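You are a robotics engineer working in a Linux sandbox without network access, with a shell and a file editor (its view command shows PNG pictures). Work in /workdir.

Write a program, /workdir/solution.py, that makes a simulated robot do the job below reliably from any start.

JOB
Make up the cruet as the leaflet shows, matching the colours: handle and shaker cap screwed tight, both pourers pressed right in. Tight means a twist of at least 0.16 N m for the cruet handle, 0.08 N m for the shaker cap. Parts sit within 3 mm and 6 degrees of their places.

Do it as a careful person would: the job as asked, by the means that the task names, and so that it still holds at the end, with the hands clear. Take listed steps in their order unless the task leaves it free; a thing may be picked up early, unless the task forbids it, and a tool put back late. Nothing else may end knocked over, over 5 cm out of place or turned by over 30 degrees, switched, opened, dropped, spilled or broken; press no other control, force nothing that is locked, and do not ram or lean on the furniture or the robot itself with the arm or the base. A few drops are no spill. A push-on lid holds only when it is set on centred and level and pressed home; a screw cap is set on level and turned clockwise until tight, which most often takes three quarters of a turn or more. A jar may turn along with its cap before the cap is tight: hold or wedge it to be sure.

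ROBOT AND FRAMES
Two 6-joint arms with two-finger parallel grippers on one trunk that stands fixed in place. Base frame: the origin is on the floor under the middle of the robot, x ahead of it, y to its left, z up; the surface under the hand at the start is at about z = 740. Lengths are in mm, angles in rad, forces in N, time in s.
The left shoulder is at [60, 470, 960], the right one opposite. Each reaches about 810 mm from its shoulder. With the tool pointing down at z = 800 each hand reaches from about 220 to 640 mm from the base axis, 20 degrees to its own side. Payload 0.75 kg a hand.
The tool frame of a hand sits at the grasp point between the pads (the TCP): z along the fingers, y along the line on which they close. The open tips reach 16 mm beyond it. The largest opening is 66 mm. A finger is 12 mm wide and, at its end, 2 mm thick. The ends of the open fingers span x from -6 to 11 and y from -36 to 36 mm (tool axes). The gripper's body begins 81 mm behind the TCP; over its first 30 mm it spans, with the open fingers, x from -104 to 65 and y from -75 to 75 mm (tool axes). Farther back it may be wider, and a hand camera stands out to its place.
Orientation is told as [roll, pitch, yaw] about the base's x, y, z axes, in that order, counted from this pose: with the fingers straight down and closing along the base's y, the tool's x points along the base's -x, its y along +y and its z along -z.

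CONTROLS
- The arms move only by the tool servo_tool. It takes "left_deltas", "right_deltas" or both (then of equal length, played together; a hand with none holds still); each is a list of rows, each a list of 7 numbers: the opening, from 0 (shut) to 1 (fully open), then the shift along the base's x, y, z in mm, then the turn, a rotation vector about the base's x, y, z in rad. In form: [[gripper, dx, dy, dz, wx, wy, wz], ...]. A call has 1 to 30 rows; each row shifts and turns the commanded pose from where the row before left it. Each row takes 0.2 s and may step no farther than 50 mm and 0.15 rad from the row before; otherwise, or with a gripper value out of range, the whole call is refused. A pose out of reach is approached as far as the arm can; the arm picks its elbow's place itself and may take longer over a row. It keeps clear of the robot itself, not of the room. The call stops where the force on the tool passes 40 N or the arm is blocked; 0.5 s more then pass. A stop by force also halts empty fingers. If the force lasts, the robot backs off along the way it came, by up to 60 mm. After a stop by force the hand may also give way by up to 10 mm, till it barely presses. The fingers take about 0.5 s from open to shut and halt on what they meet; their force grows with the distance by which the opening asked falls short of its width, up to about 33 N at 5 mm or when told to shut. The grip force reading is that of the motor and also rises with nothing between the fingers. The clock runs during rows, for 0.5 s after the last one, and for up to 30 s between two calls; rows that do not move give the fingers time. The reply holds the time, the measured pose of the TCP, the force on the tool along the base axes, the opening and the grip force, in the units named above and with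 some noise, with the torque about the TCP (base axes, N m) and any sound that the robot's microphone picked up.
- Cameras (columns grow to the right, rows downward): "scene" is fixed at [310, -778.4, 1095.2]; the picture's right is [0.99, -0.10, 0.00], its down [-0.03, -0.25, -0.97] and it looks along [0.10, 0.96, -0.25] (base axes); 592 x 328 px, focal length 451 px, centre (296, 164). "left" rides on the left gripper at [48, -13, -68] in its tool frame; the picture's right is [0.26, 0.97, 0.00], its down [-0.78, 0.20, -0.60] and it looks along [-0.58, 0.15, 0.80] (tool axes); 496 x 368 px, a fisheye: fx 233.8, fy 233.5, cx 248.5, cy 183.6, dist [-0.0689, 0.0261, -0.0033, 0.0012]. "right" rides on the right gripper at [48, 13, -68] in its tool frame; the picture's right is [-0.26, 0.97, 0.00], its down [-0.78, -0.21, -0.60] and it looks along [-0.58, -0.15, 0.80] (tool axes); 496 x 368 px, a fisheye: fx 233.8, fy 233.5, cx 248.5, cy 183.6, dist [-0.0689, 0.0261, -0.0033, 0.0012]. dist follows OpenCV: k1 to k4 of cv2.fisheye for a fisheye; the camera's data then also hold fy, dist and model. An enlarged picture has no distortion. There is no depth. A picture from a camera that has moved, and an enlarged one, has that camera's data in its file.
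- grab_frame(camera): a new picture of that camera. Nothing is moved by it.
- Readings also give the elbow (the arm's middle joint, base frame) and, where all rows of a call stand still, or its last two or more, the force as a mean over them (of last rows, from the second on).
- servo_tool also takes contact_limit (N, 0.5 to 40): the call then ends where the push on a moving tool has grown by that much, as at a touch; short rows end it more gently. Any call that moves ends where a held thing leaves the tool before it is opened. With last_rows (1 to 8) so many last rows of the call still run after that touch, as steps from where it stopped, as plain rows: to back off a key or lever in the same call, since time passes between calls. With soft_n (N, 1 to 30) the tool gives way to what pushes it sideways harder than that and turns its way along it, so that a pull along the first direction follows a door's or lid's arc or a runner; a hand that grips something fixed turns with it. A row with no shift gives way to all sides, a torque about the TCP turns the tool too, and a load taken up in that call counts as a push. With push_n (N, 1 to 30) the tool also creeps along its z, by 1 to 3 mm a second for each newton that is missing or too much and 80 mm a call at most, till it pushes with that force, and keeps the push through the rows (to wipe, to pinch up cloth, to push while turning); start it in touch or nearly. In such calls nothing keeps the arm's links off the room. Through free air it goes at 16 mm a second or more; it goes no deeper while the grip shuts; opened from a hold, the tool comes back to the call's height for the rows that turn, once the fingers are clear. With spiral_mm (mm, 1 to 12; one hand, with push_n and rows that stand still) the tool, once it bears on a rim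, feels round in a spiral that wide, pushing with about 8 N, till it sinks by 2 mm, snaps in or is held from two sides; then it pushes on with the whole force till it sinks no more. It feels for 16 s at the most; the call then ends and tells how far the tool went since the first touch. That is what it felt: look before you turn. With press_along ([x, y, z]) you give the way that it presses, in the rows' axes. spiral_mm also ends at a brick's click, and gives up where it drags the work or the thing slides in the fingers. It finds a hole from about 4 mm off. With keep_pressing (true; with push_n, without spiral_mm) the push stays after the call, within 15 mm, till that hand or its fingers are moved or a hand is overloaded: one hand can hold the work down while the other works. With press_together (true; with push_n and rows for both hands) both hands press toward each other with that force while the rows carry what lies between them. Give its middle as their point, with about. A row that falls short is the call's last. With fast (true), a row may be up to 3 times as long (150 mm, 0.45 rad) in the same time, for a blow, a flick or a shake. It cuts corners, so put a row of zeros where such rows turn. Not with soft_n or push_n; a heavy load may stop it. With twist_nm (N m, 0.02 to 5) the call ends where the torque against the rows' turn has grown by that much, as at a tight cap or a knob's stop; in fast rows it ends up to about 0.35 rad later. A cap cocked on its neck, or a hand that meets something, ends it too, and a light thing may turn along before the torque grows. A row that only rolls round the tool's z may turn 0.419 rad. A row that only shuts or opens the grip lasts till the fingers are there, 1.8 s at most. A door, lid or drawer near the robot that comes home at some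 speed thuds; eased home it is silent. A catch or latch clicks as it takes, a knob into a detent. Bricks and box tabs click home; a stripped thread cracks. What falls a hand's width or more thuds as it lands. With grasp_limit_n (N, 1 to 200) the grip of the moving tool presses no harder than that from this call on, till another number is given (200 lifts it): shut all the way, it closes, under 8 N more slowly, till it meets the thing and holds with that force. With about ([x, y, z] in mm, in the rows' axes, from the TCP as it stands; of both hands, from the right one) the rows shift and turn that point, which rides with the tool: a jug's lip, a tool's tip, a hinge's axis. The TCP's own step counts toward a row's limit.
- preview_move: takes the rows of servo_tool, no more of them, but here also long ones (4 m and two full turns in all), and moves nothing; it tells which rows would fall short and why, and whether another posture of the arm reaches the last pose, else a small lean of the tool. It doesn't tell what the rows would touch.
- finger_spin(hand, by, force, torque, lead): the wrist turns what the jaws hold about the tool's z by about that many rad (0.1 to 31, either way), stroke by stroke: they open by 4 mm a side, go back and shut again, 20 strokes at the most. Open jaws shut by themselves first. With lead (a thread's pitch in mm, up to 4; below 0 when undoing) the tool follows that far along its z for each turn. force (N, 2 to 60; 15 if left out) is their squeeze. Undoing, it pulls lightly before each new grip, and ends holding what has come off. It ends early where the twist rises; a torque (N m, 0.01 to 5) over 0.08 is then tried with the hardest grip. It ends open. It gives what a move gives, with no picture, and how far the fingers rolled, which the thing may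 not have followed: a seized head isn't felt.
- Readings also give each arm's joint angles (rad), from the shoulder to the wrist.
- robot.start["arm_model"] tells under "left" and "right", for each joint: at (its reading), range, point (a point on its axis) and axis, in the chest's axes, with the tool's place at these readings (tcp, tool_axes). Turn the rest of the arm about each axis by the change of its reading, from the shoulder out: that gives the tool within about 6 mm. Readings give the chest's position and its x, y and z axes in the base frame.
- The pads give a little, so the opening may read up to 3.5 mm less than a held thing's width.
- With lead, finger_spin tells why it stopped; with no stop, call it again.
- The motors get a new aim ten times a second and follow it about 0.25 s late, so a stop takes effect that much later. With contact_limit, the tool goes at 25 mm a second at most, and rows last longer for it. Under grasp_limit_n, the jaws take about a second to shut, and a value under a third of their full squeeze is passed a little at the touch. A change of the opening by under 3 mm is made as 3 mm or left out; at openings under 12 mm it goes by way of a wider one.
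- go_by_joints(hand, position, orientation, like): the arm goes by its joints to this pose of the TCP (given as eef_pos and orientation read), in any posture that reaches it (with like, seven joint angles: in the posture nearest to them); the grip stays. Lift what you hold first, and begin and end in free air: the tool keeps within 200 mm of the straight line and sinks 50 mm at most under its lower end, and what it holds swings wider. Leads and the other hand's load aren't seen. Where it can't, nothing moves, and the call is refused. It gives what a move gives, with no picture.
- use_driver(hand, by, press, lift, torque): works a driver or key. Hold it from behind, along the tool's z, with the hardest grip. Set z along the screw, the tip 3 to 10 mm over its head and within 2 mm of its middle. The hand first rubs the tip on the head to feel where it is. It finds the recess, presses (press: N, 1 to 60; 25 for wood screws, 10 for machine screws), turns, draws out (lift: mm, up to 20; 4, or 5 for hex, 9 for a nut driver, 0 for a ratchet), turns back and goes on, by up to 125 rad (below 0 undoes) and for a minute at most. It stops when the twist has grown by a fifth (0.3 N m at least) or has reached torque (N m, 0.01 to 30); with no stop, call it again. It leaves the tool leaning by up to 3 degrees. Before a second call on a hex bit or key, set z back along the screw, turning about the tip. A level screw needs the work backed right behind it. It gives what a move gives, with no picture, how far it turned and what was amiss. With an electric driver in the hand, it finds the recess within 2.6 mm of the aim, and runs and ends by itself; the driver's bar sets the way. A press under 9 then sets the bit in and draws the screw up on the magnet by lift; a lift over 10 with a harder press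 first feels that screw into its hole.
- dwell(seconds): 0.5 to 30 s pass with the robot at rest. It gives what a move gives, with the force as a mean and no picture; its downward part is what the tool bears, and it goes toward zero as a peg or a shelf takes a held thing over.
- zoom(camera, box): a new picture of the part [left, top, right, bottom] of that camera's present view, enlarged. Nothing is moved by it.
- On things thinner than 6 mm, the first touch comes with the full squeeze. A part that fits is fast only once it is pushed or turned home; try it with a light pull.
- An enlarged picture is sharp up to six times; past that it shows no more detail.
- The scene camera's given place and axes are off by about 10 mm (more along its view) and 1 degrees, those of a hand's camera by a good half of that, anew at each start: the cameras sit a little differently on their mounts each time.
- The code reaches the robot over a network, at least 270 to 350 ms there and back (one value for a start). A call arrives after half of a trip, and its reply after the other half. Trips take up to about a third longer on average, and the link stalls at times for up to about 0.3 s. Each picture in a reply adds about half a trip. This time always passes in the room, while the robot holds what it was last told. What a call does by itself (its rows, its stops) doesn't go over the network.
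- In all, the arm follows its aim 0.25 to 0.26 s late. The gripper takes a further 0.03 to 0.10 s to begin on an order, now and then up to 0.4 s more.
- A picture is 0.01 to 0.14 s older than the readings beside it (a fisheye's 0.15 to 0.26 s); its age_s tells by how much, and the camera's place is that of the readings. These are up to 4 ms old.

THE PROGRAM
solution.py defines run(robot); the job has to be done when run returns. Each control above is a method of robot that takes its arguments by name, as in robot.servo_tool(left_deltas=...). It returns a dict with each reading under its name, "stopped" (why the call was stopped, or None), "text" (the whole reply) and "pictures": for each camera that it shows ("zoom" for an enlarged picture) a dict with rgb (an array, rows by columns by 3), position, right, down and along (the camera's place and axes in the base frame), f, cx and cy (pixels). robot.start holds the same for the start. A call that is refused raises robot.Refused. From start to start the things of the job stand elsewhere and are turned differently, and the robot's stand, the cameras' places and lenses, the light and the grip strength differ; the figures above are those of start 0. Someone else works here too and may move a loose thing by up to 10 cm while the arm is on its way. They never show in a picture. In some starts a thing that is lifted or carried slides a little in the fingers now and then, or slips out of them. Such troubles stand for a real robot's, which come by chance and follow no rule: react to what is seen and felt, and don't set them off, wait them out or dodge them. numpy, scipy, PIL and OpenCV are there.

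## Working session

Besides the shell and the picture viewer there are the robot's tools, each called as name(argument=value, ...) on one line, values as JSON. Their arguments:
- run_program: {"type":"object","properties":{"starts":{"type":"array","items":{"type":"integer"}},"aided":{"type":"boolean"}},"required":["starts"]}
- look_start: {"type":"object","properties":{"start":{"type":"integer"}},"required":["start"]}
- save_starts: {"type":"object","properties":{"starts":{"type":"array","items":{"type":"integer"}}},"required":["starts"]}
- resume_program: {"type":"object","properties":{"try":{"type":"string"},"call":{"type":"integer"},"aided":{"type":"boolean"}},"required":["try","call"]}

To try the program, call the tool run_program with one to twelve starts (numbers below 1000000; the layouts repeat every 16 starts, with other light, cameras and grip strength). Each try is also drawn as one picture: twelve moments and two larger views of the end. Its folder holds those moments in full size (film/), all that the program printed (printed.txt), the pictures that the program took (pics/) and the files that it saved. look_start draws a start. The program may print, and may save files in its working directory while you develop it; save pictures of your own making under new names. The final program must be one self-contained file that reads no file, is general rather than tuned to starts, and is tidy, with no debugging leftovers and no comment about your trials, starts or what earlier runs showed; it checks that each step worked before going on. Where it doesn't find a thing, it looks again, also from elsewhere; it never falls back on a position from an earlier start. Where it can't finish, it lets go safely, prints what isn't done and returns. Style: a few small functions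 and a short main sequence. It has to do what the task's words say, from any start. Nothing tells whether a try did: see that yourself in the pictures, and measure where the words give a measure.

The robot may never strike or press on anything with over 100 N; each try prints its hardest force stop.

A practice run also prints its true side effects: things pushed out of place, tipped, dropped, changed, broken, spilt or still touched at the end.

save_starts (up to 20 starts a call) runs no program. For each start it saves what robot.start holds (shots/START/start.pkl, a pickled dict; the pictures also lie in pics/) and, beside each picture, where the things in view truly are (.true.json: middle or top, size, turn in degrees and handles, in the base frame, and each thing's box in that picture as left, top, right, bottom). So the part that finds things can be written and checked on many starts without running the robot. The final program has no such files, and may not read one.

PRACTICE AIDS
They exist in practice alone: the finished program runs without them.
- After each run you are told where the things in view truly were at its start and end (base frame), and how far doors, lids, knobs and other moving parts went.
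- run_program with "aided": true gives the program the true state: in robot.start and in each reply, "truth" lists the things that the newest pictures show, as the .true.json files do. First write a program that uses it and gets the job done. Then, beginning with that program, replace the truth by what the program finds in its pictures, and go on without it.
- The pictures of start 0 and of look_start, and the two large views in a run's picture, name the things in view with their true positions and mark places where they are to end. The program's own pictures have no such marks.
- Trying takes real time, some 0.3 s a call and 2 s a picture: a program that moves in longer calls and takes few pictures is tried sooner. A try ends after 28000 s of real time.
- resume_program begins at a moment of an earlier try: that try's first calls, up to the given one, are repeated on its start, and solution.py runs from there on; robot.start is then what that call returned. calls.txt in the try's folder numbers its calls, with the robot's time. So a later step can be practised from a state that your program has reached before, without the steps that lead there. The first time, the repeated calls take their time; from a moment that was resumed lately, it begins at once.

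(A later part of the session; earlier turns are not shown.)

```bash
cd /workdir; cat src/e_arm.py src/f_plan.py
```

```text
# ---------------------------------------------------------------- the arms

OPEN = 66.0
FRICTION = np.array([5, 12, 7, 2, 2, 3]) / 1000  # how far each joint trails its aim, in rad
NIMBLE = np.diag(np.array([3, 2, 2, 10, 10, 10]) / 1000) ** 2
SAG = np.array([0, 17, 10, 0, 2, 0]) / 1000
STIFFNESS = np.array([43, 265, 227, 10.4, 37, 10.4]) * 1000  # N mm per rad
BODY = np.array([*itertools.product((-10, 10), np.linspace(-62, 62, 7), [-91], [13]),
                 (-85, 10, -118, 20), (-85, -10, -118, 20), (-62, 10, -130, 17), (-62, -10, -130, 17),
                 (-35, 0, -125, 18), (56, 13, -77, 15), (35, 13, -84, 9),
                 (0, 0, -120, 27), (0, 0, -150, 32), (0, 0, -180, 38), (0, 0, -205, 38)])
FINGER = np.array([(x, 1 + 0.25 * s, 16 - s, 1 + 0.15 * s) for s in (1, 5, 10, 17, 26, 38, 52, 68, 85)
                   for x in np.linspace(-0.2 * s, 7 + 0.1 * s + 0.1 * s * (50 < s < 70), 3)])


class Arm:
    def __init__(self, robot, name, side):
        self.robot, self.name, self.side, self.reply = robot, name, side, robot.start
        self.hand, self.signs = Hand(np.array([60, 470 * side, 960])), np.array([-side, 1, 1, -side, 1, -side])
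        self.fingers = Thing("fingers", fingers(OPEN))
        self.fingers.parent, self.opening, self.grip = self.hand, OPEN, None
        self.read()
        self.mount = inv(self.hand.pose()) @ camera_pose(robot.start["pictures"][name])
        self.camera = Frame(self.hand, self.mount, loose(5, 5, 0.01, 0.01))
        self.aim, self.lean, self.load = self.hand.q - SAG, np.zeros(6), np.zeros(6)

    def other(self):
        return next(arm for arm in ARMS if arm is not self)

    def held(self):
        return next((thing for thing in THINGS if thing.parent is self.hand), None)

    def pinch(self):
        return carry(self.hand.pose(), self.grip.pinch[None])[0]

    def told(self, what):
        return np.array(self.reply[f"{self.name}_{what}"])

    def read(self):
        """Takes in the last readings. The tool's place refines the coarser joint readings."""
        self.hand.read(np.delete(self.told("joint angles"), 2) * self.signs)
        miss = self.told("eef_pos") - chain(self.hand.shoulder, self.hand.q)[-1][:3, 3]
        self.hand.q = self.hand.q + np.linalg.pinv(self.hand.jacobian()[:3]) @ miss
        self.gap = float(self.told("finger_gap"))
        self.fingers.pieces = fingers(self.gap)

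    def call(self, control, **arguments):
        try:
            reply = getattr(self.robot, control)(**arguments)
        except self.robot.Refused as refusal:
            raise Trouble(f"a move was refused: {refusal}") from None
        for arm in ARMS:
            arm.reply = reply
            arm.read()
        return reply["stopped"]

    def picture(self):
        shot = self.robot.grab_frame(camera=self.name)["pictures"][self.name]
        self.hand.read(self.joints_for(camera_pose(shot) @ inv(self.mount)))
        return Picture(self, shot)

    def joints(self):
        return self.hand.q + self.hand.error()

    def joints_for(self, T):
        return joints_for(self.hand.shoulder, T)

    def balls(self, q=None, gap=None):
        """The room that hand and forearm take; the farther from the TCP, the more is allowed for error."""
        frames = chain(self.hand.shoulder, self.joints() if q is None else q)
        finger = FINGER + [0, (self.gap if gap is None else gap) / 2, 0, 0]
        hand = np.vstack([finger, finger * [1, -1, 1, 1], BODY * [1, -self.side, 1, 1]])
        forearm = carry(frames[2], np.outer(np.arange(0, 270, 33), Z))
        return Balls(np.concatenate([carry(frames[-1], hand[:, :3]), forearm], -2),
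                     np.r_[hand[:, 3] + 0.04 * np.abs(hand[:, 2] - 16).clip(0, 150), [42] * 9])

    def follow(self, path, push=0.0, **limits):
        """Moves through the joint angles, allowing for friction, while pushing down with that force."""
        if np.isnan(path).any():
            raise Trouble("out of reach")
        q, aims = self.joints(), [self.aim]
        for goal in path:
            lean = np.clip(self.lean + (goal - q) / 0.006, -1, 1)
            *joints, tool = chain(self.hand.shoulder, goal)
            load = [np.cross(T[:3, :3] @ axis, (T - tool)[:3, 3])[2] for T, axis in zip(joints, AXES)] / STIFFNESS * push
            aims.append(aims[-1] + goal - q + FRICTION * (lean - self.lean) + load - self.load)
            q, self.lean, self.load = goal, lean, load
        return self.send(np.clip(aims[1:], -np.pi + 0.1, HIGHEST), **limits)

    def relax(self):
        """Takes off the push that has built up against what the tool touches."""
        self.lean, self.load = np.zeros(6), np.zeros(6)
        self.send(np.linspace(self.aim, self.hand.q - SAG, 4)[1:])

    def send(self, aims, **limits):
        poses, self.aim, rows = chain(self.hand.shoulder, np.vstack([self.aim, aims]))[-1], aims[-1], []
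        for step in map(difference, poses, poses[1:]):
            count = int(max(norm(step[:3]) / 45, norm(step[3:]) / 0.14)) + 1
            rows += [[self.opening / OPEN, *(step / count).tolist()]] * count
        for first in range(0, len(rows), 30):
            stopped = self.call("servo_tool", **{self.name + "_deltas": rows[first:first + 30]}, **limits)
            dropped = self.gap < 2.5 and self.held()
            if stopped or dropped:
                self.aim, self.lean, self.load = self.hand.q - SAG, np.zeros(6), np.zeros(6)
            if dropped:
                dropped.parent = None
                raise Trouble(f"the {dropped.name} slipped out of the fingers")
            if stopped:
                return stopped

    def line(self, T, step=12, **options):
        """Moves the tool straight to the pose."""
        here = self.hand.pose()
        way = difference(here, T)
        count = int(max(norm(way[:3]) / step, norm(way[3:]) / 0.08)) + 1
        share = np.linspace(0, 1, count + 1)[1:, None]
        poses = pose(share * way[3:], here[:3, 3] + share * way[:3]) @ shift(-here[:3, 3]) @ here
        return self.follow(self.joints_for(poses), **options)

    def glide(self, T, way, point):
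        """Brings that point of the tool to its place in the pose, in short steps along the direction `way`.

        Shoulder and elbow stick when they turn back, so side errors are mostly left to the wrist.
        Returns how far it stays short."""
        due = np.inf
        for _ in range(25):
            here = self.hand.pose() @ shift(point)
            miss = difference(here, T @ shift(point))
            short = miss[:3] @ way
            aside = miss - np.r_[short * way, 0, 0, 0]
            TRACE('    glide', round(short, 1), round(due, 1), (aside * [1, 1, 1, 1000, 1000, 1000]).round(1), self.told('contact_force'))
            if short < 0.8 or short - due > 9:
                break
            onward = np.clip(short / 3, min(short, 2), 6)
            due = min(due, short) - onward
            J = twists(shift(-here[:3, 3])) @ self.hand.screws()
            gain = NIMBLE @ J.T @ inv(J @ NIMBLE @ J.T + np.diag(loose(0.3, 0.3, 0.015, 0.015) ** 2))
            step = np.linalg.solve(J, np.r_[way * onward, 0, 0, 0]) + 0.65 * gain @ aside
            if self.follow(self.joints()[None] + step):
                raise Trouble("the hand met something")
        return short

    def jaws(self, opening, force=200):
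        self.opening = float(np.clip(opening, 0, OPEN))
        rows = [[self.opening / OPEN, 0, 0, 0, 0, 0, 0]] * 2
        self.call("servo_tool", **{self.name + "_deltas": rows}, grasp_limit_n=force)

# ---------------------------------------------------------------- planning

PARK = np.array([0.45, -0.45, 2.05, 0, 1.55, 0])


class Room:
    """What else is about: the robot's platform, the leaflet that leans behind the parts, other work."""

    def __init__(self):
        self.rear, self.span, self.clutter = 650, (0, 0), np.full(PLAN.shape[:2], 99.0)

    def chart(self, pictures):
        """Whatever shows edges on the table and stands apart from the cruet is taken as clutter."""
        total, count, points = 0, 0, PLAN + (TABLE + 15) * Z
        for picture in pictures:
            picture.recall()
            pixels = picture.project(points)
            free = picture.free * np.prod([1 - picture.cover(thing.pose(), thing.bulk) for thing in known()], 0)
            weight = sample(free, pixels) * (300 / norm(points - picture.T[:3, 3], axis=2)).clip(0, 1) ** 3
            busy = cv2.dilate(norm(grain(0.4 * picture.tint), axis=2), np.ones((7, 7)))
            total, count = total + weight * sample(busy, pixels), count + weight
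        apart = np.min([thing.distance(points) for thing in known()], 0) > 30
        busy = np.uint8(apart & (cv2.GaussianBlur(total / (count + 0.3), (0, 0), 4) > 0.4))
        self.clutter = CELL * distance_transform_edt(1 - cv2.morphologyEx(busy, cv2.MORPH_OPEN, np.ones((13, 13))))
        x, y, _ = np.vstack([carry(thing.pose(), thing.skin) for thing in known()]).T
        self.rear, self.span = x.max() + 25, (min(y.min(), self.span[0]), max(y.max(), self.span[1]))

    def distance(self, points):
        x, y, z = np.moveaxis(points - PLAN[0, 0], -1, 0)
        aside = map_coordinates(self.clutter, [y / CELL, x / CELL], order=1, mode="nearest")
        x = points[..., 0]
        return np.min([np.hypot((x - 195).clip(0), (z - 835).clip(0)), 0.82 * (self.rear - x) + 0.57 * (z - TABLE),
                       np.hypot(aside, (z - TABLE - 70).clip(0))], 0)


ROOM = Room()


def clearance(arm, q, gap=None, close=(), ignore=(), loaded=False):
    """How far the arm at the joint angles stays from the table and the things it may come close to, and from all else."""
    balls, held = arm.balls(q, gap), arm.held()
    points, radii = balls.centres, balls.radii
    if loaded and held:
        skin = carry(chain(arm.hand.shoulder, q)[-1] @ inv(arm.hand.pose()) @ held.pose(), held.skin)
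        points, radii = np.concatenate([points, skin], -2), np.r_[radii, np.zeros(len(held.skin))]
    near = [points[..., 2] - FLOOR.pose()[2, 3]] + [o.distance(points) for o in known(held, *ignore) if o in close]
    rest = [o.distance(points) for o in known(held, *ignore, *close) + [ROOM, arm.other().balls()]]
    return (np.min(near, 0) - radii).min(-1), (np.min(rest, 0) - radii).min(-1)


def merit(arm, poses, wanted=8, **how):
    """Rates runs of tool poses: 1 with ample reach and room, under 0 where they can't be done."""
    q = arm.joints_for(poses)
    score = np.nan_to_num(np.minimum(q - LOWEST, HIGHEST - q) / 0.25, nan=-1).min((-2, -1)).clip(-1, 1)
    score[(np.abs(np.diff(q, axis=-2)) > 1.5).any((-2, -1))] = -1
    for k in range(poses.shape[-3]):
        fine = score > 0
        if fine.any():
            near, rest = clearance(arm, q[fine, k], **how)
            score[fine] = np.min([score[fine], near / 2.5, (rest - 1.5) / wanted], 0)
    return score


def with_approach(tools):
    """Each tool pose with those that lead to it: backwards along the fingers, and straight up."""
    tools = tools[..., None, :, :]
    return np.concatenate([tools, tools @ shift(np.outer([-20, -45], Z)), shift([45 * Z]) @ tools], -3)


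def rate(arm, thing, grip, tools):
    return merit(arm, with_approach(tools), gap=grip.opening, close=[BLOCK, SEATS[thing][0]], ignore=[thing])


def ratings(thing, grip, T):
    """Each arm's rating of each tilt and spin of the grip, were the thing at that pose."""
    fine = (np.abs(TILTS) < 1.95) | (thing.size < 45)
    return np.array([rate(arm, thing, grip, T @ grip.tools) for arm in ARMS]) * fine[:, None]


def choose_grasp(grip, here, there):
    """The score, arm and tool pose on the thing that serve best to carry it, from the ratings at both ends."""
    there = there.max(2, keepdims=True)
    worst = np.minimum(here, there)
    score = np.where(worst > 0, 2 + worst + 0.1 * (here + there) - 0.6 * np.abs(TILTS)[:, None], 0)
    best = np.unravel_index(score.argmax(), score.shape)
    return score[best], ARMS[best[0]], grip.tools[best[1:]]


def free_spots(thing, apart):
    """Places with room about them, the roomiest first, on the stretch of table that has borne parts."""
    points = PLAN[::6, ::6].reshape(-1, 3) + (TABLE + 10) * Z
    points = points[(points[:, :2] > [260, ROOM.span[0]]).all(1) & (points[:, :2] < [500, ROOM.span[1] - 35]).all(1)]
    room, spots = np.min([o.distance(points) for o in known(thing) + [ROOM]], 0), []
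    for k in np.argsort(-room):
        if room[k] > 42 and all(norm(points[k, :2] - spot) > apart for spot in spots):
            spots.append(points[k, :2])
    return spots


def stops(thing):
    """Poses to put the thing down in, each with the score of the best grasp that leads from there to its seat."""
    main, found = thing.grips[0], []
    there = ratings(thing, main, seat(thing))
    for rest, _, step in thing.rests[1:] if thing in FITTINGS else thing.rests:
        headings = np.radians(np.arange(0, 360, max(step, 60)))
        spots = free_spots(thing, 30)[:60] if len(headings) == 1 else free_spots(thing, 70)[:10]
        for (x, y), heading in itertools.product(spots, headings):
            T = FLOOR.pose() @ shift([x, y, 0]) @ about(Z, heading) @ shift(-rest[:3, :3] @ thing.middle * [1, 1, 0]) @ rest
            if min(o.distance(carry(T, thing.skin)).min() for o in known(thing) + [ROOM]) > 15:
                found.append((choose_grasp(main, ratings(thing, main, T), there)[0], T))
    return found


def choose_pick(thing, enough):
    """The arm, grip and tool pose to take the thing by, and whether it is to be put down somewhere handier first."""
    main = thing.grips[0]
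    score, arm, tool = choose_grasp(main, ratings(thing, main, thing.pose()), ratings(thing, main, seat(thing)))
    plans = [(score, arm, main, tool, False)]
    DEBUG(' fetch', thing.name, score.round(2))
    if score < enough:
        places = [(second, T) for second, T in stops(thing) if second > 0]
        for grip in thing.grips:
            here = ratings(thing, grip, thing.pose())
            for second, T in places if here.max() > 0 else []:
                first, arm, tool = choose_grasp(grip, here, ratings(thing, grip, T))
                plans.append((first * second / 2.2, arm, grip, tool, True))
    score, *plan = max(plans, key=lambda plan: plan[0])
    if not score:
        raise Trouble(f"no hand can bring the {thing.name} to its place")
    return plan


def choose_stroke(thing):
    """The arm and tool pose that can turn the thing farthest clockwise with the least tilt, and how far."""
    grip = thing.grips[0]
    fine = ratings(thing, grip, thing.pose()) > 0.4
    q = np.array([arm.joints_for(thing.pose() @ grip.tools) for arm in ARMS])
    onward = fine & np.roll(fine, 1, 2) & (np.abs(q - np.roll(q, 1, 2)).max(3) < 0.45)
    length = np.cumprod([np.roll(onward, k, 2) for k in range(27)], 0).sum(0)
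    score = np.log(length + 0.01) - 1.5 * np.abs(TILTS)[:, None]
    best = np.unravel_index(score.argmax(), score.shape)
    DEBUG('  stroke', ARMS[best[0]].name, np.degrees(TILTS[best[1]]).round(), best[2] * 10, length[best] * 10)
    if not fine[best]:
        raise Trouble(f"no hand can get at the {thing.name}")
    return ARMS[best[0]], grip.tools[best[1:]], np.radians(10 * length[best])


def waypoints(arm, ends):
    """Joint angles to pass through: the ends, then clear ones over and about them, and blends of those."""
    lifts = RANDOM.uniform([-1, -1, 0], [1, 1, 2], (40, 3)) * np.linspace(30, 160, 40)[:, None]
    lifts = shift(np.vstack([np.outer([25, 50, 110, 180], Z), lifts]))
    found = [PARK * arm.signs] + [p for q in ends for p in arm.joints_for(lifts @ chain(arm.hand.shoulder, q)[-1])
                                  if np.abs(p - q).max() < 2]
    share, partners = RANDOM.random((40, 6)), np.vstack([RANDOM.choice(found, 20), found[:1] * 20])
    found = np.vstack([found, share * RANDOM.choice(found, 40) + (1 - share) * partners]).clip(LOWEST + 0.1, HIGHEST - 0.1)
    return np.vstack([ends, found[np.minimum(*clearance(arm, found, loaded=True)) > 12]])


def route(arm, goal):
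    """The clearest and shortest way to the goal's joint angles. The farther from its ends, the more room is wanted."""
    def lack(a, b):
        q = np.linspace(a, b, int(np.abs(b - a).max() / 0.06) + 5)
        tips = chain(arm.hand.shoulder, q)[-1][:, :3, 3]
        wanted = (at_ends - 1 + 0.12 * cdist(tips, ends)).min(1).clip(None, 30)
        return ((wanted - np.minimum(*clearance(arm, q, loaded=True))) / (wanted.clip(0) + 6)).max().clip(0)

    nodes = waypoints(arm, np.array([arm.joints(), goal]))
    ends = chain(arm.hand.shoulder, nodes[:2])[-1][:, :3, 3]
    at_ends = np.minimum(*clearance(arm, nodes[:2], loaded=True)).clip(None, 20)
    cost, tested = 0.1 + cdist(*[nodes * [1, 1, 1, 0.5, 0.5, 0.3]] * 2), set()
    for _ in range(2500):
        total, onward = dijkstra(cost, indices=1, return_predecessors=True)
        way = [0]
        while way[-1] != 1:
            way.append(onward[way[-1]])
        new = sorted({tuple(sorted(leg)) for leg in zip(way, way[1:])} - tested)
        if total[0] > 45:
            break
        if not new:
            DEBUG('  route', total[0].round(1), len(way), len(tested), len(nodes))
            return nodes[way]
        tested.add(new[0])
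        cost[new[0]] = cost[new[0][::-1]] = cost[new[0]] + 120 * lack(*nodes[list(new[0])]) ** 2
    raise NoWay("no free way for the arm")


def travel(arm, goal):
    if np.isnan(goal).any():
        raise Trouble("out of reach")
    way = route(arm, goal)
    path = np.vstack([np.linspace(a, b, int(np.abs(b - a).max() / 0.06) + 2)[1:] for a, b in zip(way, way[1:])])
    for stretch in np.array_split(path, 1 + len(path) // 28):
        arm.aim = arm.hand.q - SAG + FRICTION * arm.lean
        if arm.follow(stretch) or norm((chain(arm.hand.shoulder, stretch[-1])[-1] - arm.hand.pose())[:3, 3]) > 40:
            raise Trouble("the arm was stopped on its way")


def park(arm):
    if np.abs(arm.joints() - PARK * arm.signs).max() > 0.1:
        travel(arm, PARK * arm.signs)


def viewpoints(arm, points, ignore, elsewhere):
    """Joint angles from which the arm's camera sees the points, the best first; if asked, from a new side."""
    target, camera = points.mean(0), arm.mount[:3, 3]
    old = arm.camera.pose()[:3, 3] - target
    grid = np.array(list(itertools.product(np.radians(np.arange(0, 360, 20)), np.radians([0, 15, 30, 45]), (160, 210, 270))))
    turn = about(Z, grid[:, 0]) @ about(Y, -grid[:, 1]) @ DOWN
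    poses = shift(target) @ turn @ shift(-camera - np.outer(grid[:, 2], [-0.31, 0, 0.95]))
    score, found = merit(arm, poses[:, None], wanted=35), []
    for k in np.flatnonzero(score > 0.5):
        eye = carry(poses[k], camera[None])[0]
        hidden = np.any([o.hides(eye, points) for o in known(*ignore) + [arm.other().balls()]], 0)
        q = arm.joints_for(poses[k])
        novelty = elsewhere * norm(np.cross(old, eye - target)) / norm(old) / norm(eye - target)
        found.append((0.5 * score[k] - 2 * hidden.mean() - grid[k, 2] / 300 + 0.3 * grid[k, 1] + novelty
                      - 0.05 * np.abs(q - arm.joints()).max(), q))
    return [q for _, q in sorted(found, key=lambda view: -view[0])]
```

```bash
cd /workdir; cat src/g_steps.py src/z_run.py; cat final.py build.py m1.py dev_tail.py
```

```text
# ---------------------------------------------------------------- looking

# the left hand's views over the table (x, y, z, heading, tilt); the right hand's are their mirror images
SURVEY = np.array([(300, 100, 1000, -0.35, 0), (400, 40, 990, -0.35, 0.17), (460, 130, 990, -0.17, 0.26),
                   (400, 270, 990, -1.3, 0.35), (300, 240, 980, -0.7, 0.52), (250, 200, 1020, -0.17, -0.17)])


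def survey(arm, scatter):
    """Pictures of the whole table. Their mean shows only the fingers sharp, which calibrates the camera's mount."""
    arm.jaws(OPEN)
    pictures = []
    for view in (SURVEY + scatter * RANDOM.uniform([-1, -1, 0, -0.01, -0.002], [1, 1, 1, 0.01, 0.002], SURVEY.shape)):
        x, y, z, heading, tilt = view * [1, arm.side, 1, arm.side, 1]
        q = arm.joints_for(shift([x, y, z]) @ about(Z, heading) @ about(Y, -tilt) @ DOWN)
        if not np.isnan(q).any():
            travel(arm, q)
            pictures.append(arm.picture())
    Picture(arm, dict(pictures[-1].shot, rgb=np.mean([picture.shot["rgb"] for picture in pictures], 0))).fit(arm.fingers)
    park(arm)
    return pictures


def still_there(thing, pictures):
    for scale in (1, 3):
        unsettle(thing, scale)
        quality = agreement(thing, pictures)
        DEBUG('  still', thing.name, round(quality, 2))
        if quality > 0.36:
            return True


def take_stock():
    """Finds the things that are new or not where they were, with the free hands' cameras."""
    for scatter in (0, 30, 40):
        for arm in ARMS:
            park(arm)
        pictures = [picture for arm in ARMS if not arm.held() for picture in survey(arm, scatter)]
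        SNAP(pictures, [])
        if not (STAND.parent and still_there(STAND, pictures)) and any(find(STAND, [picture]) for picture in pictures):
            agreement(STAND, pictures)
        for thing in known(STAND, *[arm.held() for arm in ARMS]):
            if STAND.parent and not still_there(thing, pictures):
                thing.parent = None
        missing = [thing for thing in THINGS if not thing.parent and not find(thing, pictures)]
        if not missing:
            ROOM.chart(pictures)
        for arm in ARMS:
            arm.read()
        REPORT('stock')
        if not missing:
            return
    raise Trouble("can't find the " + ", ".join(thing.name for thing in missing))


def unsettle(thing, scale=1):
    """Allows for the thing having shifted: on the table, within its seat or in the fingers."""
    if thing.parent is FLOOR:
        BELIEF.loosen(thing.part, scale * loose(1.5, 0, 0, 1 / thing.size))
    elif thing.parent in THINGS:
        BELIEF.loosen(thing.part, scale * loose(0.6, 0.7, 0.008), keep=0.6 if thing in MOUNTED else 1 - loose(0.4, 0, 0.4))
    else:
        BELIEF.loosen(thing.part, scale * np.array([1.2, 0.2, 1.2, 0.01, 0.03, 0.01]))


def sight(thing, pictures, scales):
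    """Searches ever wider for the thing and keeps the best match, by the first picture above all.

    Tells whether the pictures agree with the thing being there."""
    x, cov, trials = BELIEF.x, BELIEF.cov, []
    for scale in scales:
        BELIEF.x, BELIEF.cov = x.copy(), cov.copy()
        unsettle(thing, scale)
        enough = 0.28 + 0.12 * np.log(scale)
        found = [picture.fit(thing, enough) for picture in pictures]
        NOTE(thing, scale, found)
        found = np.array([0.3 if quality is None else quality for quality in found])
        trials.append((found.max() > enough, found[0] + found.mean() - 0.07 * np.log(scale), BELIEF.x, BELIEF.cov))
        if found.min() > 0.65:
            break
    seen, _, BELIEF.x, BELIEF.cov = max(trials, key=lambda trial: trial[:2])
    return seen


def look(arms, *things):
    """Fits the things with what they stand on, and then all else nearby, to new pictures from these arms."""
    def stack(thing):
        return stack(thing.parent) + [thing] if thing in THINGS else []

    pictures = [arm.picture() for arm in arms]
    SNAP(pictures, things)
    first = list(dict.fromkeys(sum(map(stack, things), [])))
    for thing in first:
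        if not sight(thing, pictures, (1, 3, 8) if thing in things else (1, 3)) and thing in things:
            SHOW(pictures, things)
            raise Trouble(f"the {thing.name} isn't where it was")
    for picture, thing in itertools.product(pictures, known(*first)):
        if norm(thing.centre() - picture.T[:3, 3]) < 300:
            picture.fit(thing)
    SHOW(pictures, things)


def watch(arm, T, ignore, elsewhere=False):
    """Brings the arm's camera to bear on the place T; tells whether it could."""
    points = carry(T, ring_points(8, np.repeat([2, 15], 6), np.arange(12) * np.pi / 3))
    for q in viewpoints(arm, points, ignore, elsewhere)[:12:3]:
        with contextlib.suppress(NoWay):
            travel(arm, q)
            return True
    return False


# ---------------------------------------------------------------- handling

def clasp(arm, thing, grip, tool):
    """Brings the open fingers round the thing, checking on the way that it is still there, and shuts them."""
    park(arm.other())
    arm.grip = grip
    arm.jaws(grip.opening)
    travel(arm, arm.joints_for(thing.pose() @ tool @ shift(-45 * Z)))
    look([arm], thing)
    for _ in range(3):
        arm.line(thing.pose() @ tool @ shift(-22 * Z))
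        look([arm], thing)
        T = thing.pose() @ tool
        if arm.glide(T, T[:3, 2], grip.pinch) < 3.5:
            break
        DEBUG('  blocked')
        arm.relax()
    REPORT('at', thing)
    arm.jaws(0)
    DEBUG('  gap', arm.gap, arm.told('grip_force'), arm.told('contact_force'))
    if not -4.5 < arm.gap - grip.width < 2:
        raise Trouble(f"missed the {thing.name}")


def unclasp(arm):
    arm.relax()
    arm.jaws(arm.grip.opening)
    arm.line(arm.hand.pose() @ shift(-45 * Z))


def pick(arm, thing, grip, tool):
    """Grips the thing, which centres it between the fingers, and lifts it."""
    DEBUG(' pick', thing.name, arm.name, grip.width, 'tilt', np.degrees(np.arccos(np.clip(-tool[2, 2], -1, 1))).round() * np.sign(-tool[2, 0]))
    clasp(arm, thing, grip, tool)
    thing.attach(arm.hand, np.array([0.7, 2, 0.7, 0.02, 0.02, 0.02]))
    T, waist = arm.hand.pose(), carry(thing.pose(), grip.waist[None])[0]
    H = T[:3, 1] @ twists(shift(-waist))[:3] @ (thing.sway() - arm.hand.sway())
    DEBUG('  off centre', (T[:3, 1] @ (waist - T[:3, 3])).round(1))
    BELIEF.learn(H[None], [T[:3, 1] @ (T[:3, 3] - waist)], [0.4])
    if arm.line(shift(40 * Z) @ arm.hand.pose()):
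        raise Trouble(f"can't lift the {thing.name}")
    if BLOCK.distance(waist - np.outer(np.arange(0, 160, 10), Z)).min() < 15:
        unsettle(BLOCK, 3)
    look([arm], thing)
    REPORT('lifted', thing)


def set_aside(arm):
    """Puts the held thing down on the table, by touch, where it is easiest to take anew."""
    thing = arm.held()
    hold = inv(thing.pose()) @ arm.hand.pose()
    choices = [(0, None)]
    for second, T in stops(thing):
        tools = T @ SPINS @ hold
        choices += zip(rate(arm, thing, arm.grip, tools) * (0.5 + second), tools)
    score, tool = max(choices, key=lambda choice: choice[0])
    DEBUG(' set aside', thing.name, np.round(score, 2))
    if tool is None:
        raise Trouble(f"there is no place to put the {thing.name} down")
    park(arm.other())
    travel(arm, arm.joints_for(shift(25 * Z) @ tool))
    arm.glide(shift(-1.5 * Z) @ tool, -Z, arm.grip.pinch)
    thing.put(FLOOR, tool @ inv(hold), loose(3, 0.5, 0.01, 3 / thing.size))
    unclasp(arm)
    look([arm], thing)
    REPORT('aside', thing)
    park(arm)


def place(arm):
    """Lowers the held thing into its seat, turned as suits the arm, and lets go when it has sunk in."""
    def over(height):
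        return shift(height * Z) @ seat(thing) @ spin @ inv(thing.pose()) @ arm.hand.pose()

    thing = arm.held()
    base, _, depth, proud = SEATS[thing]
    scores = rate(arm, thing, arm.grip, seat(thing) @ SPINS @ inv(thing.pose()) @ arm.hand.pose())
    DEBUG('  spin', scores.max().round(2))
    if scores.max() <= 0:
        raise Trouble(f"the {thing.name} can't be seated as it is held")
    spin = SPINS[np.argmax(scores + 0.2 * sum(np.roll(scores, k) for k in (-2, -1, 1, 2)))]
    travel(arm, arm.joints_for(over(depth + 30)))
    for attempt in range(5):
        watched = watch(arm.other(), shift(depth * Z) @ seat(thing), [thing, base], elsewhere=attempt > 0)
        arms = [arm.other(), arm] if watched else [arm]
        look(arms, base, thing)
        if off_seat(thing)[1] > depth - 2:
            arm.line(over(depth + 20))
            arm.line(over(depth + 12))
            look(arms, base, thing)
        REPORT('over', thing)
        foot = (inv(arm.hand.pose()) @ thing.pose())[:3, 3]
        if arm.glide(over(depth + 1), -Z, foot) < 1:
            arm.glide(over(0), -Z, foot)
        look(arms, base, thing)
        DEBUG('  down', np.round(off_seat(thing) * np.array([1, 1, 57]), 1), arm.told('contact_force'))
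        REPORT('down', thing)
        if sunk_in(thing, leaning=0.2):
            MARK('down ' + thing.name)
            thing.put(base, shift(np.clip(off_seat(thing)[1], 0, proud) * Z) @ seat(thing), loose(1, 1, 0.01))
            unclasp(arm)
            look(arms, thing)
            REPORT('released', thing)
            return
        arm.relax()
        arm.line(shift(12 * Z) @ arm.hand.pose())
    raise Trouble(f"the {thing.name} doesn't go down")


def fetch(thing):
    """Picks the thing up so that it can be seated, if need be after putting it down somewhere handier."""
    for enough in (1.8, 0.1, 0.1):
        for arm in ARMS:
            park(arm)
        arm, grip, tool, by_a_stop = choose_pick(thing, enough)
        pick(arm, thing, grip, tool)
        if not by_a_stop:
            return
        set_aside(arm)
    raise Trouble(f"found no good hold on the {thing.name}")


def twist(arm, angle, push, home, pace=0.1, **limits):
    """Turns the gripped thing clockwise while pressing it down; tells why that was stopped.

    The push keeps what it sits on from turning along; a nudge toward its home keeps the stand from wandering."""
    arm.follow(arm.joints()[None], push=push)
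    nudge = np.clip(0.4 * (home - STAND.centre()), -4, 4) * [1, 1, 0]
    share = np.linspace(0, 1, int(angle / pace) + 2)[1:, None]
    path = pose(-angle * share * Z, arm.pinch() + share * nudge) @ shift(-arm.pinch()) @ arm.hand.pose()
    return arm.follow(arm.joints_for(path), push=push, **limits)


def screw_handle(handle):
    """Turns the handle stroke by stroke until a new stroke meets the torque at once, then winds it a little more."""
    home = STAND.centre()
    for _ in range(26):
        arm, tool, angle = choose_stroke(handle)
        clasp(arm, handle, handle.grips[0], tool)
        before = arm.hand.pose()
        stopped = twist(arm, angle, 10, home, twist_nm=0.2)
        tight = "torque" in str(stopped) and norm(difference(before, arm.hand.pose())[3:]) < 0.35
        DEBUG('  twisted', np.degrees(difference(before, arm.hand.pose())[5]).round(), arm.told('contact_force'), arm.told('ft_torque'))
        if tight:
            twist(arm, 0.3, 12, STAND.centre(), pace=0.04)
            DEBUG('  wound', arm.told('contact_force'), arm.told('ft_torque'))
        unclasp(arm)
        if tight:
            return arm
    raise Trouble("the handle doesn't get tight")


def screw_cap(cap):
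    """Runs the cap well past the end of its thread under a light push, then winds it on under ever firmer ones.

    The shaker bears about 0.011 N m for each newton of push; the push is raised until the fingers slide."""
    home, turned, push = STAND.centre(), 0, 7
    for _ in range(30):
        arm, tool, angle = choose_stroke(cap)
        clasp(arm, cap, cap.grips[0], tool)
        before = arm.pinch()
        if turned > 10.5:
            push, angle = push + 2, min(angle, 0.9)
        if not twist(arm, angle, push, home):
            turned += angle
        slid = (before - arm.pinch())[2]
        DEBUG('  twisted', push, (before - cap.pose()[:3, 3]).round(1), (arm.pinch() - before).round(1), TRUE('shaker cap', 'salt shaker'), arm.told('contact_force'), arm.told('ft_torque'))
        unclasp(arm)
        if push > 16 or push > 12 and slid > 3:
            return arm
    raise Trouble("the shaker cap doesn't get tight")


def press(pourer):
    """Pushes the pourer straight down, harder and harder, till it has snapped in, and once more with a fresh grip."""
    snaps = []
    while len(snaps) < 3 and not any(snaps[:-1]):
        arm, tool, _ = choose_stroke(pourer)
        clasp(arm, pourer, pourer.grips[0], tool)
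        snaps.append(False)
        for push in range(12, 49, 4):
            stopped = arm.follow(arm.joints()[None], push=push)
            snaps[-1] |= "snap" in arm.reply["text"]
            DEBUG('   push', push, (arm.pinch() - seat(pourer)[:3, 3]).round(1), arm.told('contact_force'), TRUE(pourer.name))
            if stopped or norm(arm.told("contact_force")) > (28 if any(snaps) else 33):
                break
        DEBUG('  pressed', push, snaps, arm.told('contact_force'))
        unclasp(arm)
        pourer.put(pourer.parent, shift((0.5 if any(snaps) else 3) * Z) @ seat(pourer), loose(0.5, 2, 0.01))
    return arm


# ---------------------------------------------------------------- the job

FASTEN = {HANDLE: screw_handle, CAP: screw_cap, GREEN_POURER: press, RED_POURER: press}


def still_to_do():
    return [thing for thing in SEATS if thing not in MOUNTED or not thing.parent or not sunk_in(thing)]


def mount(thing, tries):
    """Takes the thing from wherever it has got to, on the table, in a hand or on its seat, to its finished state."""
    MOUNTED.discard(thing)
    if not any(arm.held() for arm in ARMS) and not sunk_in(thing):
        fetch(thing)
    for arm in ARMS:
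        if arm.held():
            place(arm)
    MARK('mounted ' + thing.name)
    if thing in FASTEN:
        arm = FASTEN[thing](thing)
        watch(arm, thing.pose(), [thing, thing.parent])
        look([arm], thing)
    REPORT('done', thing)
    if not at_home(thing, 1.3 if thing in FASTEN and tries < 2 else 2.7):
        raise Trouble(f"the {thing.name} isn't right home")
    thing.put(SEATS[thing][0], seat(thing), loose(0.7, 0.7, 0.008))
    MOUNTED.add(thing)


def back_off():
    """Takes both hands away from whatever they may be touching."""
    for arm in ARMS:
        with contextlib.suppress(Trouble):
            if arm.held():
                arm.relax()
                arm.line(shift(30 * Z) @ arm.hand.pose())
            elif arm.opening == 0:
                unclasp(arm)


def assemble():
    """Mounts the parts in order. After any trouble, and at the end, looks everything over and goes on from how it stands."""
    tried = []
    for _ in range(14):
        try:
            back_off()
            take_stock()
            MARK('stock')
            things = still_to_do()
            if not things:
                return
            for arm in ARMS:
                if arm.held() and (arm.grip is not things[0].grips[0] or tried.count(things[0]) % 2 == 0):
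                    set_aside(arm)
            for thing in things:
                tried.append(thing)
                mount(thing, tried.count(thing) - 1)
                MARK('done ' + thing.name)
        except Trouble as trouble:
            print(f"Trouble: {trouble}")
            ALERT(trouble)


def retire():
    """Puts down whatever is still held and takes the hands away."""
    back_off()
    for arm in ARMS:
        with contextlib.suppress(Trouble):
            if arm.held():
                set_aside(arm)
        with contextlib.suppress(Trouble):
            park(arm)


def run(robot):
    ARMS[:] = [Arm(robot, "left", 1), Arm(robot, "right", -1)]
    assemble()
    retire()
    undone = still_to_do()
    print("Not done: " + ", ".join(thing.name for thing in undone) if undone else "The cruet is made up.")
import glob,re
s=''.join(open(f).read() for f in sorted(glob.glob('/workdir/src/[a-z]_*.py')))
s=re.sub(r'(?m)^ *(DEBUG|TRACE|NOTE|REPORT|SHOW|SNAP|MARK|ALERT)\(.*\n','',s)
open('/workdir/solution.py','w').write(s);compile(s,'s','exec');print(len(s.split('\n')),'lines')
import glob,sys
s=''.join(open(f).read() for f in sorted(glob.glob('/workdir/src/[a-y]_*.py')))
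s+=open('/workdir/dev_tail.py').read()+open(sys.argv[1]).read()
open('/workdir/solution.py','w').write(s);compile(s,'s','exec')
def main():
    assemble()
    retire()
    say('left:', [t.name for t in still_to_do()], 'calls', DEV['calls'])
def run(robot):
    START(robot)
    GUARD(main)

# ================= development only
import pickle, os, time
np.set_printoptions(linewidth=200, suppress=True)
DEV = dict(calls=0, pic=0, truth={}, t=0)
NAMES = {'stand': 'cruet stand', 'parts block': 'cruet parts block', 'handle': 'cruet handle'}
say = print
def print(*a): say(*a, file=open('log.txt', 'a'))
def DEBUG(*a): print(*a)
def TRUE(*names):
    if not DEV["truth"]: return ""
    ARMS[0].robot.grab_frame(camera='scene'); T = DEV['truth']
    return ' '.join('%s %s y%d t%d' % (n[:5], np.int32(T[n]['centre']), T[n]['yaw'], T[n]['tilt']) for n in names)
class Spy:
    def __init__(s, r): s.r, s.start, s.Refused = r, r.start, r.Refused
    def __getattr__(s, name):
        def f(**k):
            DEV['calls'] += 1
            out = getattr(s.r, name)(**k)
            DEV['t'] = out.get('t', DEV['t']); DEV['last'] = out
            for t in out.get('truth') or []: DEV['truth'][t['name']] = t
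            for line in out['text'].split('\n'):
                if any(w in line.lower() for w in ('sound', 'heard', 'microph', 'click', 'thud', 'crack')): print('  !!', DEV['calls'], line[:200])
            if out.get('stopped'): print('  STOP', DEV['calls'], out['stopped'])
            return out
        return f
def REPORT(what, *things):
    T = DEV['truth']
    if not T or not STAND.parent: return
    off = STAND.centre() - T['cruet stand']['centre']
    for t in things or known(STAND):
        d = T.get(NAMES.get(t.name, t.name))
        mid = carry(t.pose(), 31 * Z[None])[0] if 'pourer' in t.name else t.centre()
        if d: print('  #', what, t.name[:7], 'err', (mid - off - d['centre']).round(1), 'tilt', np.degrees(np.arccos(t.pose()[2, 2].clip(-1, 1))).round(1), d['tilt'], 'true', *np.int32(d['centre']), 'yaw', int(d['yaw']))
NOTES = []
def TRACE(*a): open('trace.txt', 'a').write(' '.join(map(str, (DEV['calls'],) + a)) + '\n')
def NOTE(t, scale, found): NOTES.append('%s%s %s' % (t.name[:7].replace(' ', ''), '' if scale == 1 else '*%d' % scale, '/'.join('-' if q is None else '%.2f' % q for q in found)))
def SHOW(pics, things):
    print('  look', DEV['calls'], ' '.join(NOTES)); NOTES.clear()
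    for k, pic in enumerate(pics):
        im = cv2.resize((255 * (pic.shot['rgb'] / 255) ** .7).astype(np.uint8), None, fx=2, fy=2, interpolation=cv2.INTER_CUBIC)
        for t in things:
            u, n, f = pic.outline(t)
            if len(u):
                g, s = pic.edges(u, n, 1.5)
                for a, b, c in zip(u, g, s): cv2.circle(im, tuple((a * 2).astype(int)), 1, (255, 255, 0) if abs(b) < .8 and c > .4 else (255, 0, 255), -1)
        cv2.imwrite('look%03d_%d.jpg' % (DEV['calls'], k), im[..., ::-1])
def objects(): return [BELIEF, FLOOR, ROOM, *THINGS] + [g for t in THINGS for g in t.grips] + [o for a in ARMS for o in (a, a.hand, a.camera, a.fingers)]
def STATE(room=True):
    O = objects()
    return [{k: (('ref', O.index(v)) if any(v is o for o in O) else v) for k, v in o.__dict__.items() if k not in ('robot', 'reply', 'pieces', 'bulk', 'rests', 'skin', 'grips', 'tools', 'width', 'waist', 'pinch', 'hub') and not (k == 'opening' and isinstance(o, Grip)) and (room or k != 'clutter')} for o in O]
def SETSTATE(state):
    O = objects()
    for o, d in zip(O, state):
        o.__dict__.update({k: (O[v[1]] if isinstance(v, tuple) and v[:1] == ('ref',) else v) for k, v in d.items()})
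    for a in ARMS: a.fingers.pieces = fingers(a.gap)
def MARK(name):
    pickle.dump((STATE(), DEV['calls'], DEV['truth'], [t.name for t in MOUNTED]), open('mark%03d.pkl' % DEV['calls'], 'wb'))
    print('MARK', name, 'call', DEV['calls'], 't', DEV['t'])
def SNAP(pics, things):
    pickle.dump((STATE(False), [(ARMS.index(p.arm), p.q, p.shot) for p in pics], [THINGS.index(t) for t in things], DEV['truth']), open('snap%03d.pkl' % DEV['calls'], 'wb'))
def RESTORE(path):
    state, DEV['calls'], DEV['truth'], *done = pickle.load(open(path, 'rb')); SETSTATE(state)
    MOUNTED.update(t for t in THINGS if done and t.name in done[0])
    for a in ARMS: a.read()
def START(robot, path=None):
    robot = Spy(robot)
    if path and 'left' not in robot.start.get('pictures', {}) or path and 'right' not in robot.start['pictures']:
        robot.start = dict(robot.start, pictures=pickle.load(open('/workdir/shots/0/start.pkl', 'rb'))['pictures'])
    ARMS[:] = [Arm(robot, 'left', 1), Arm(robot, 'right', -1)]
    if path: RESTORE(path)
    return robot
def ALERT(trouble):
    say('!', DEV['calls'], trouble); MARK('trouble')
def GUARD(f):
    import traceback
    t0 = time.time()
    try: f()
    except Exception as e:
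        print(traceback.format_exc()); say('FAILED', DEV['calls'], repr(e), traceback.extract_tb(e.__traceback__)[-1][1:3])
    say('real', int(time.time() - t0), 'cpu', int(time.process_time()))
```

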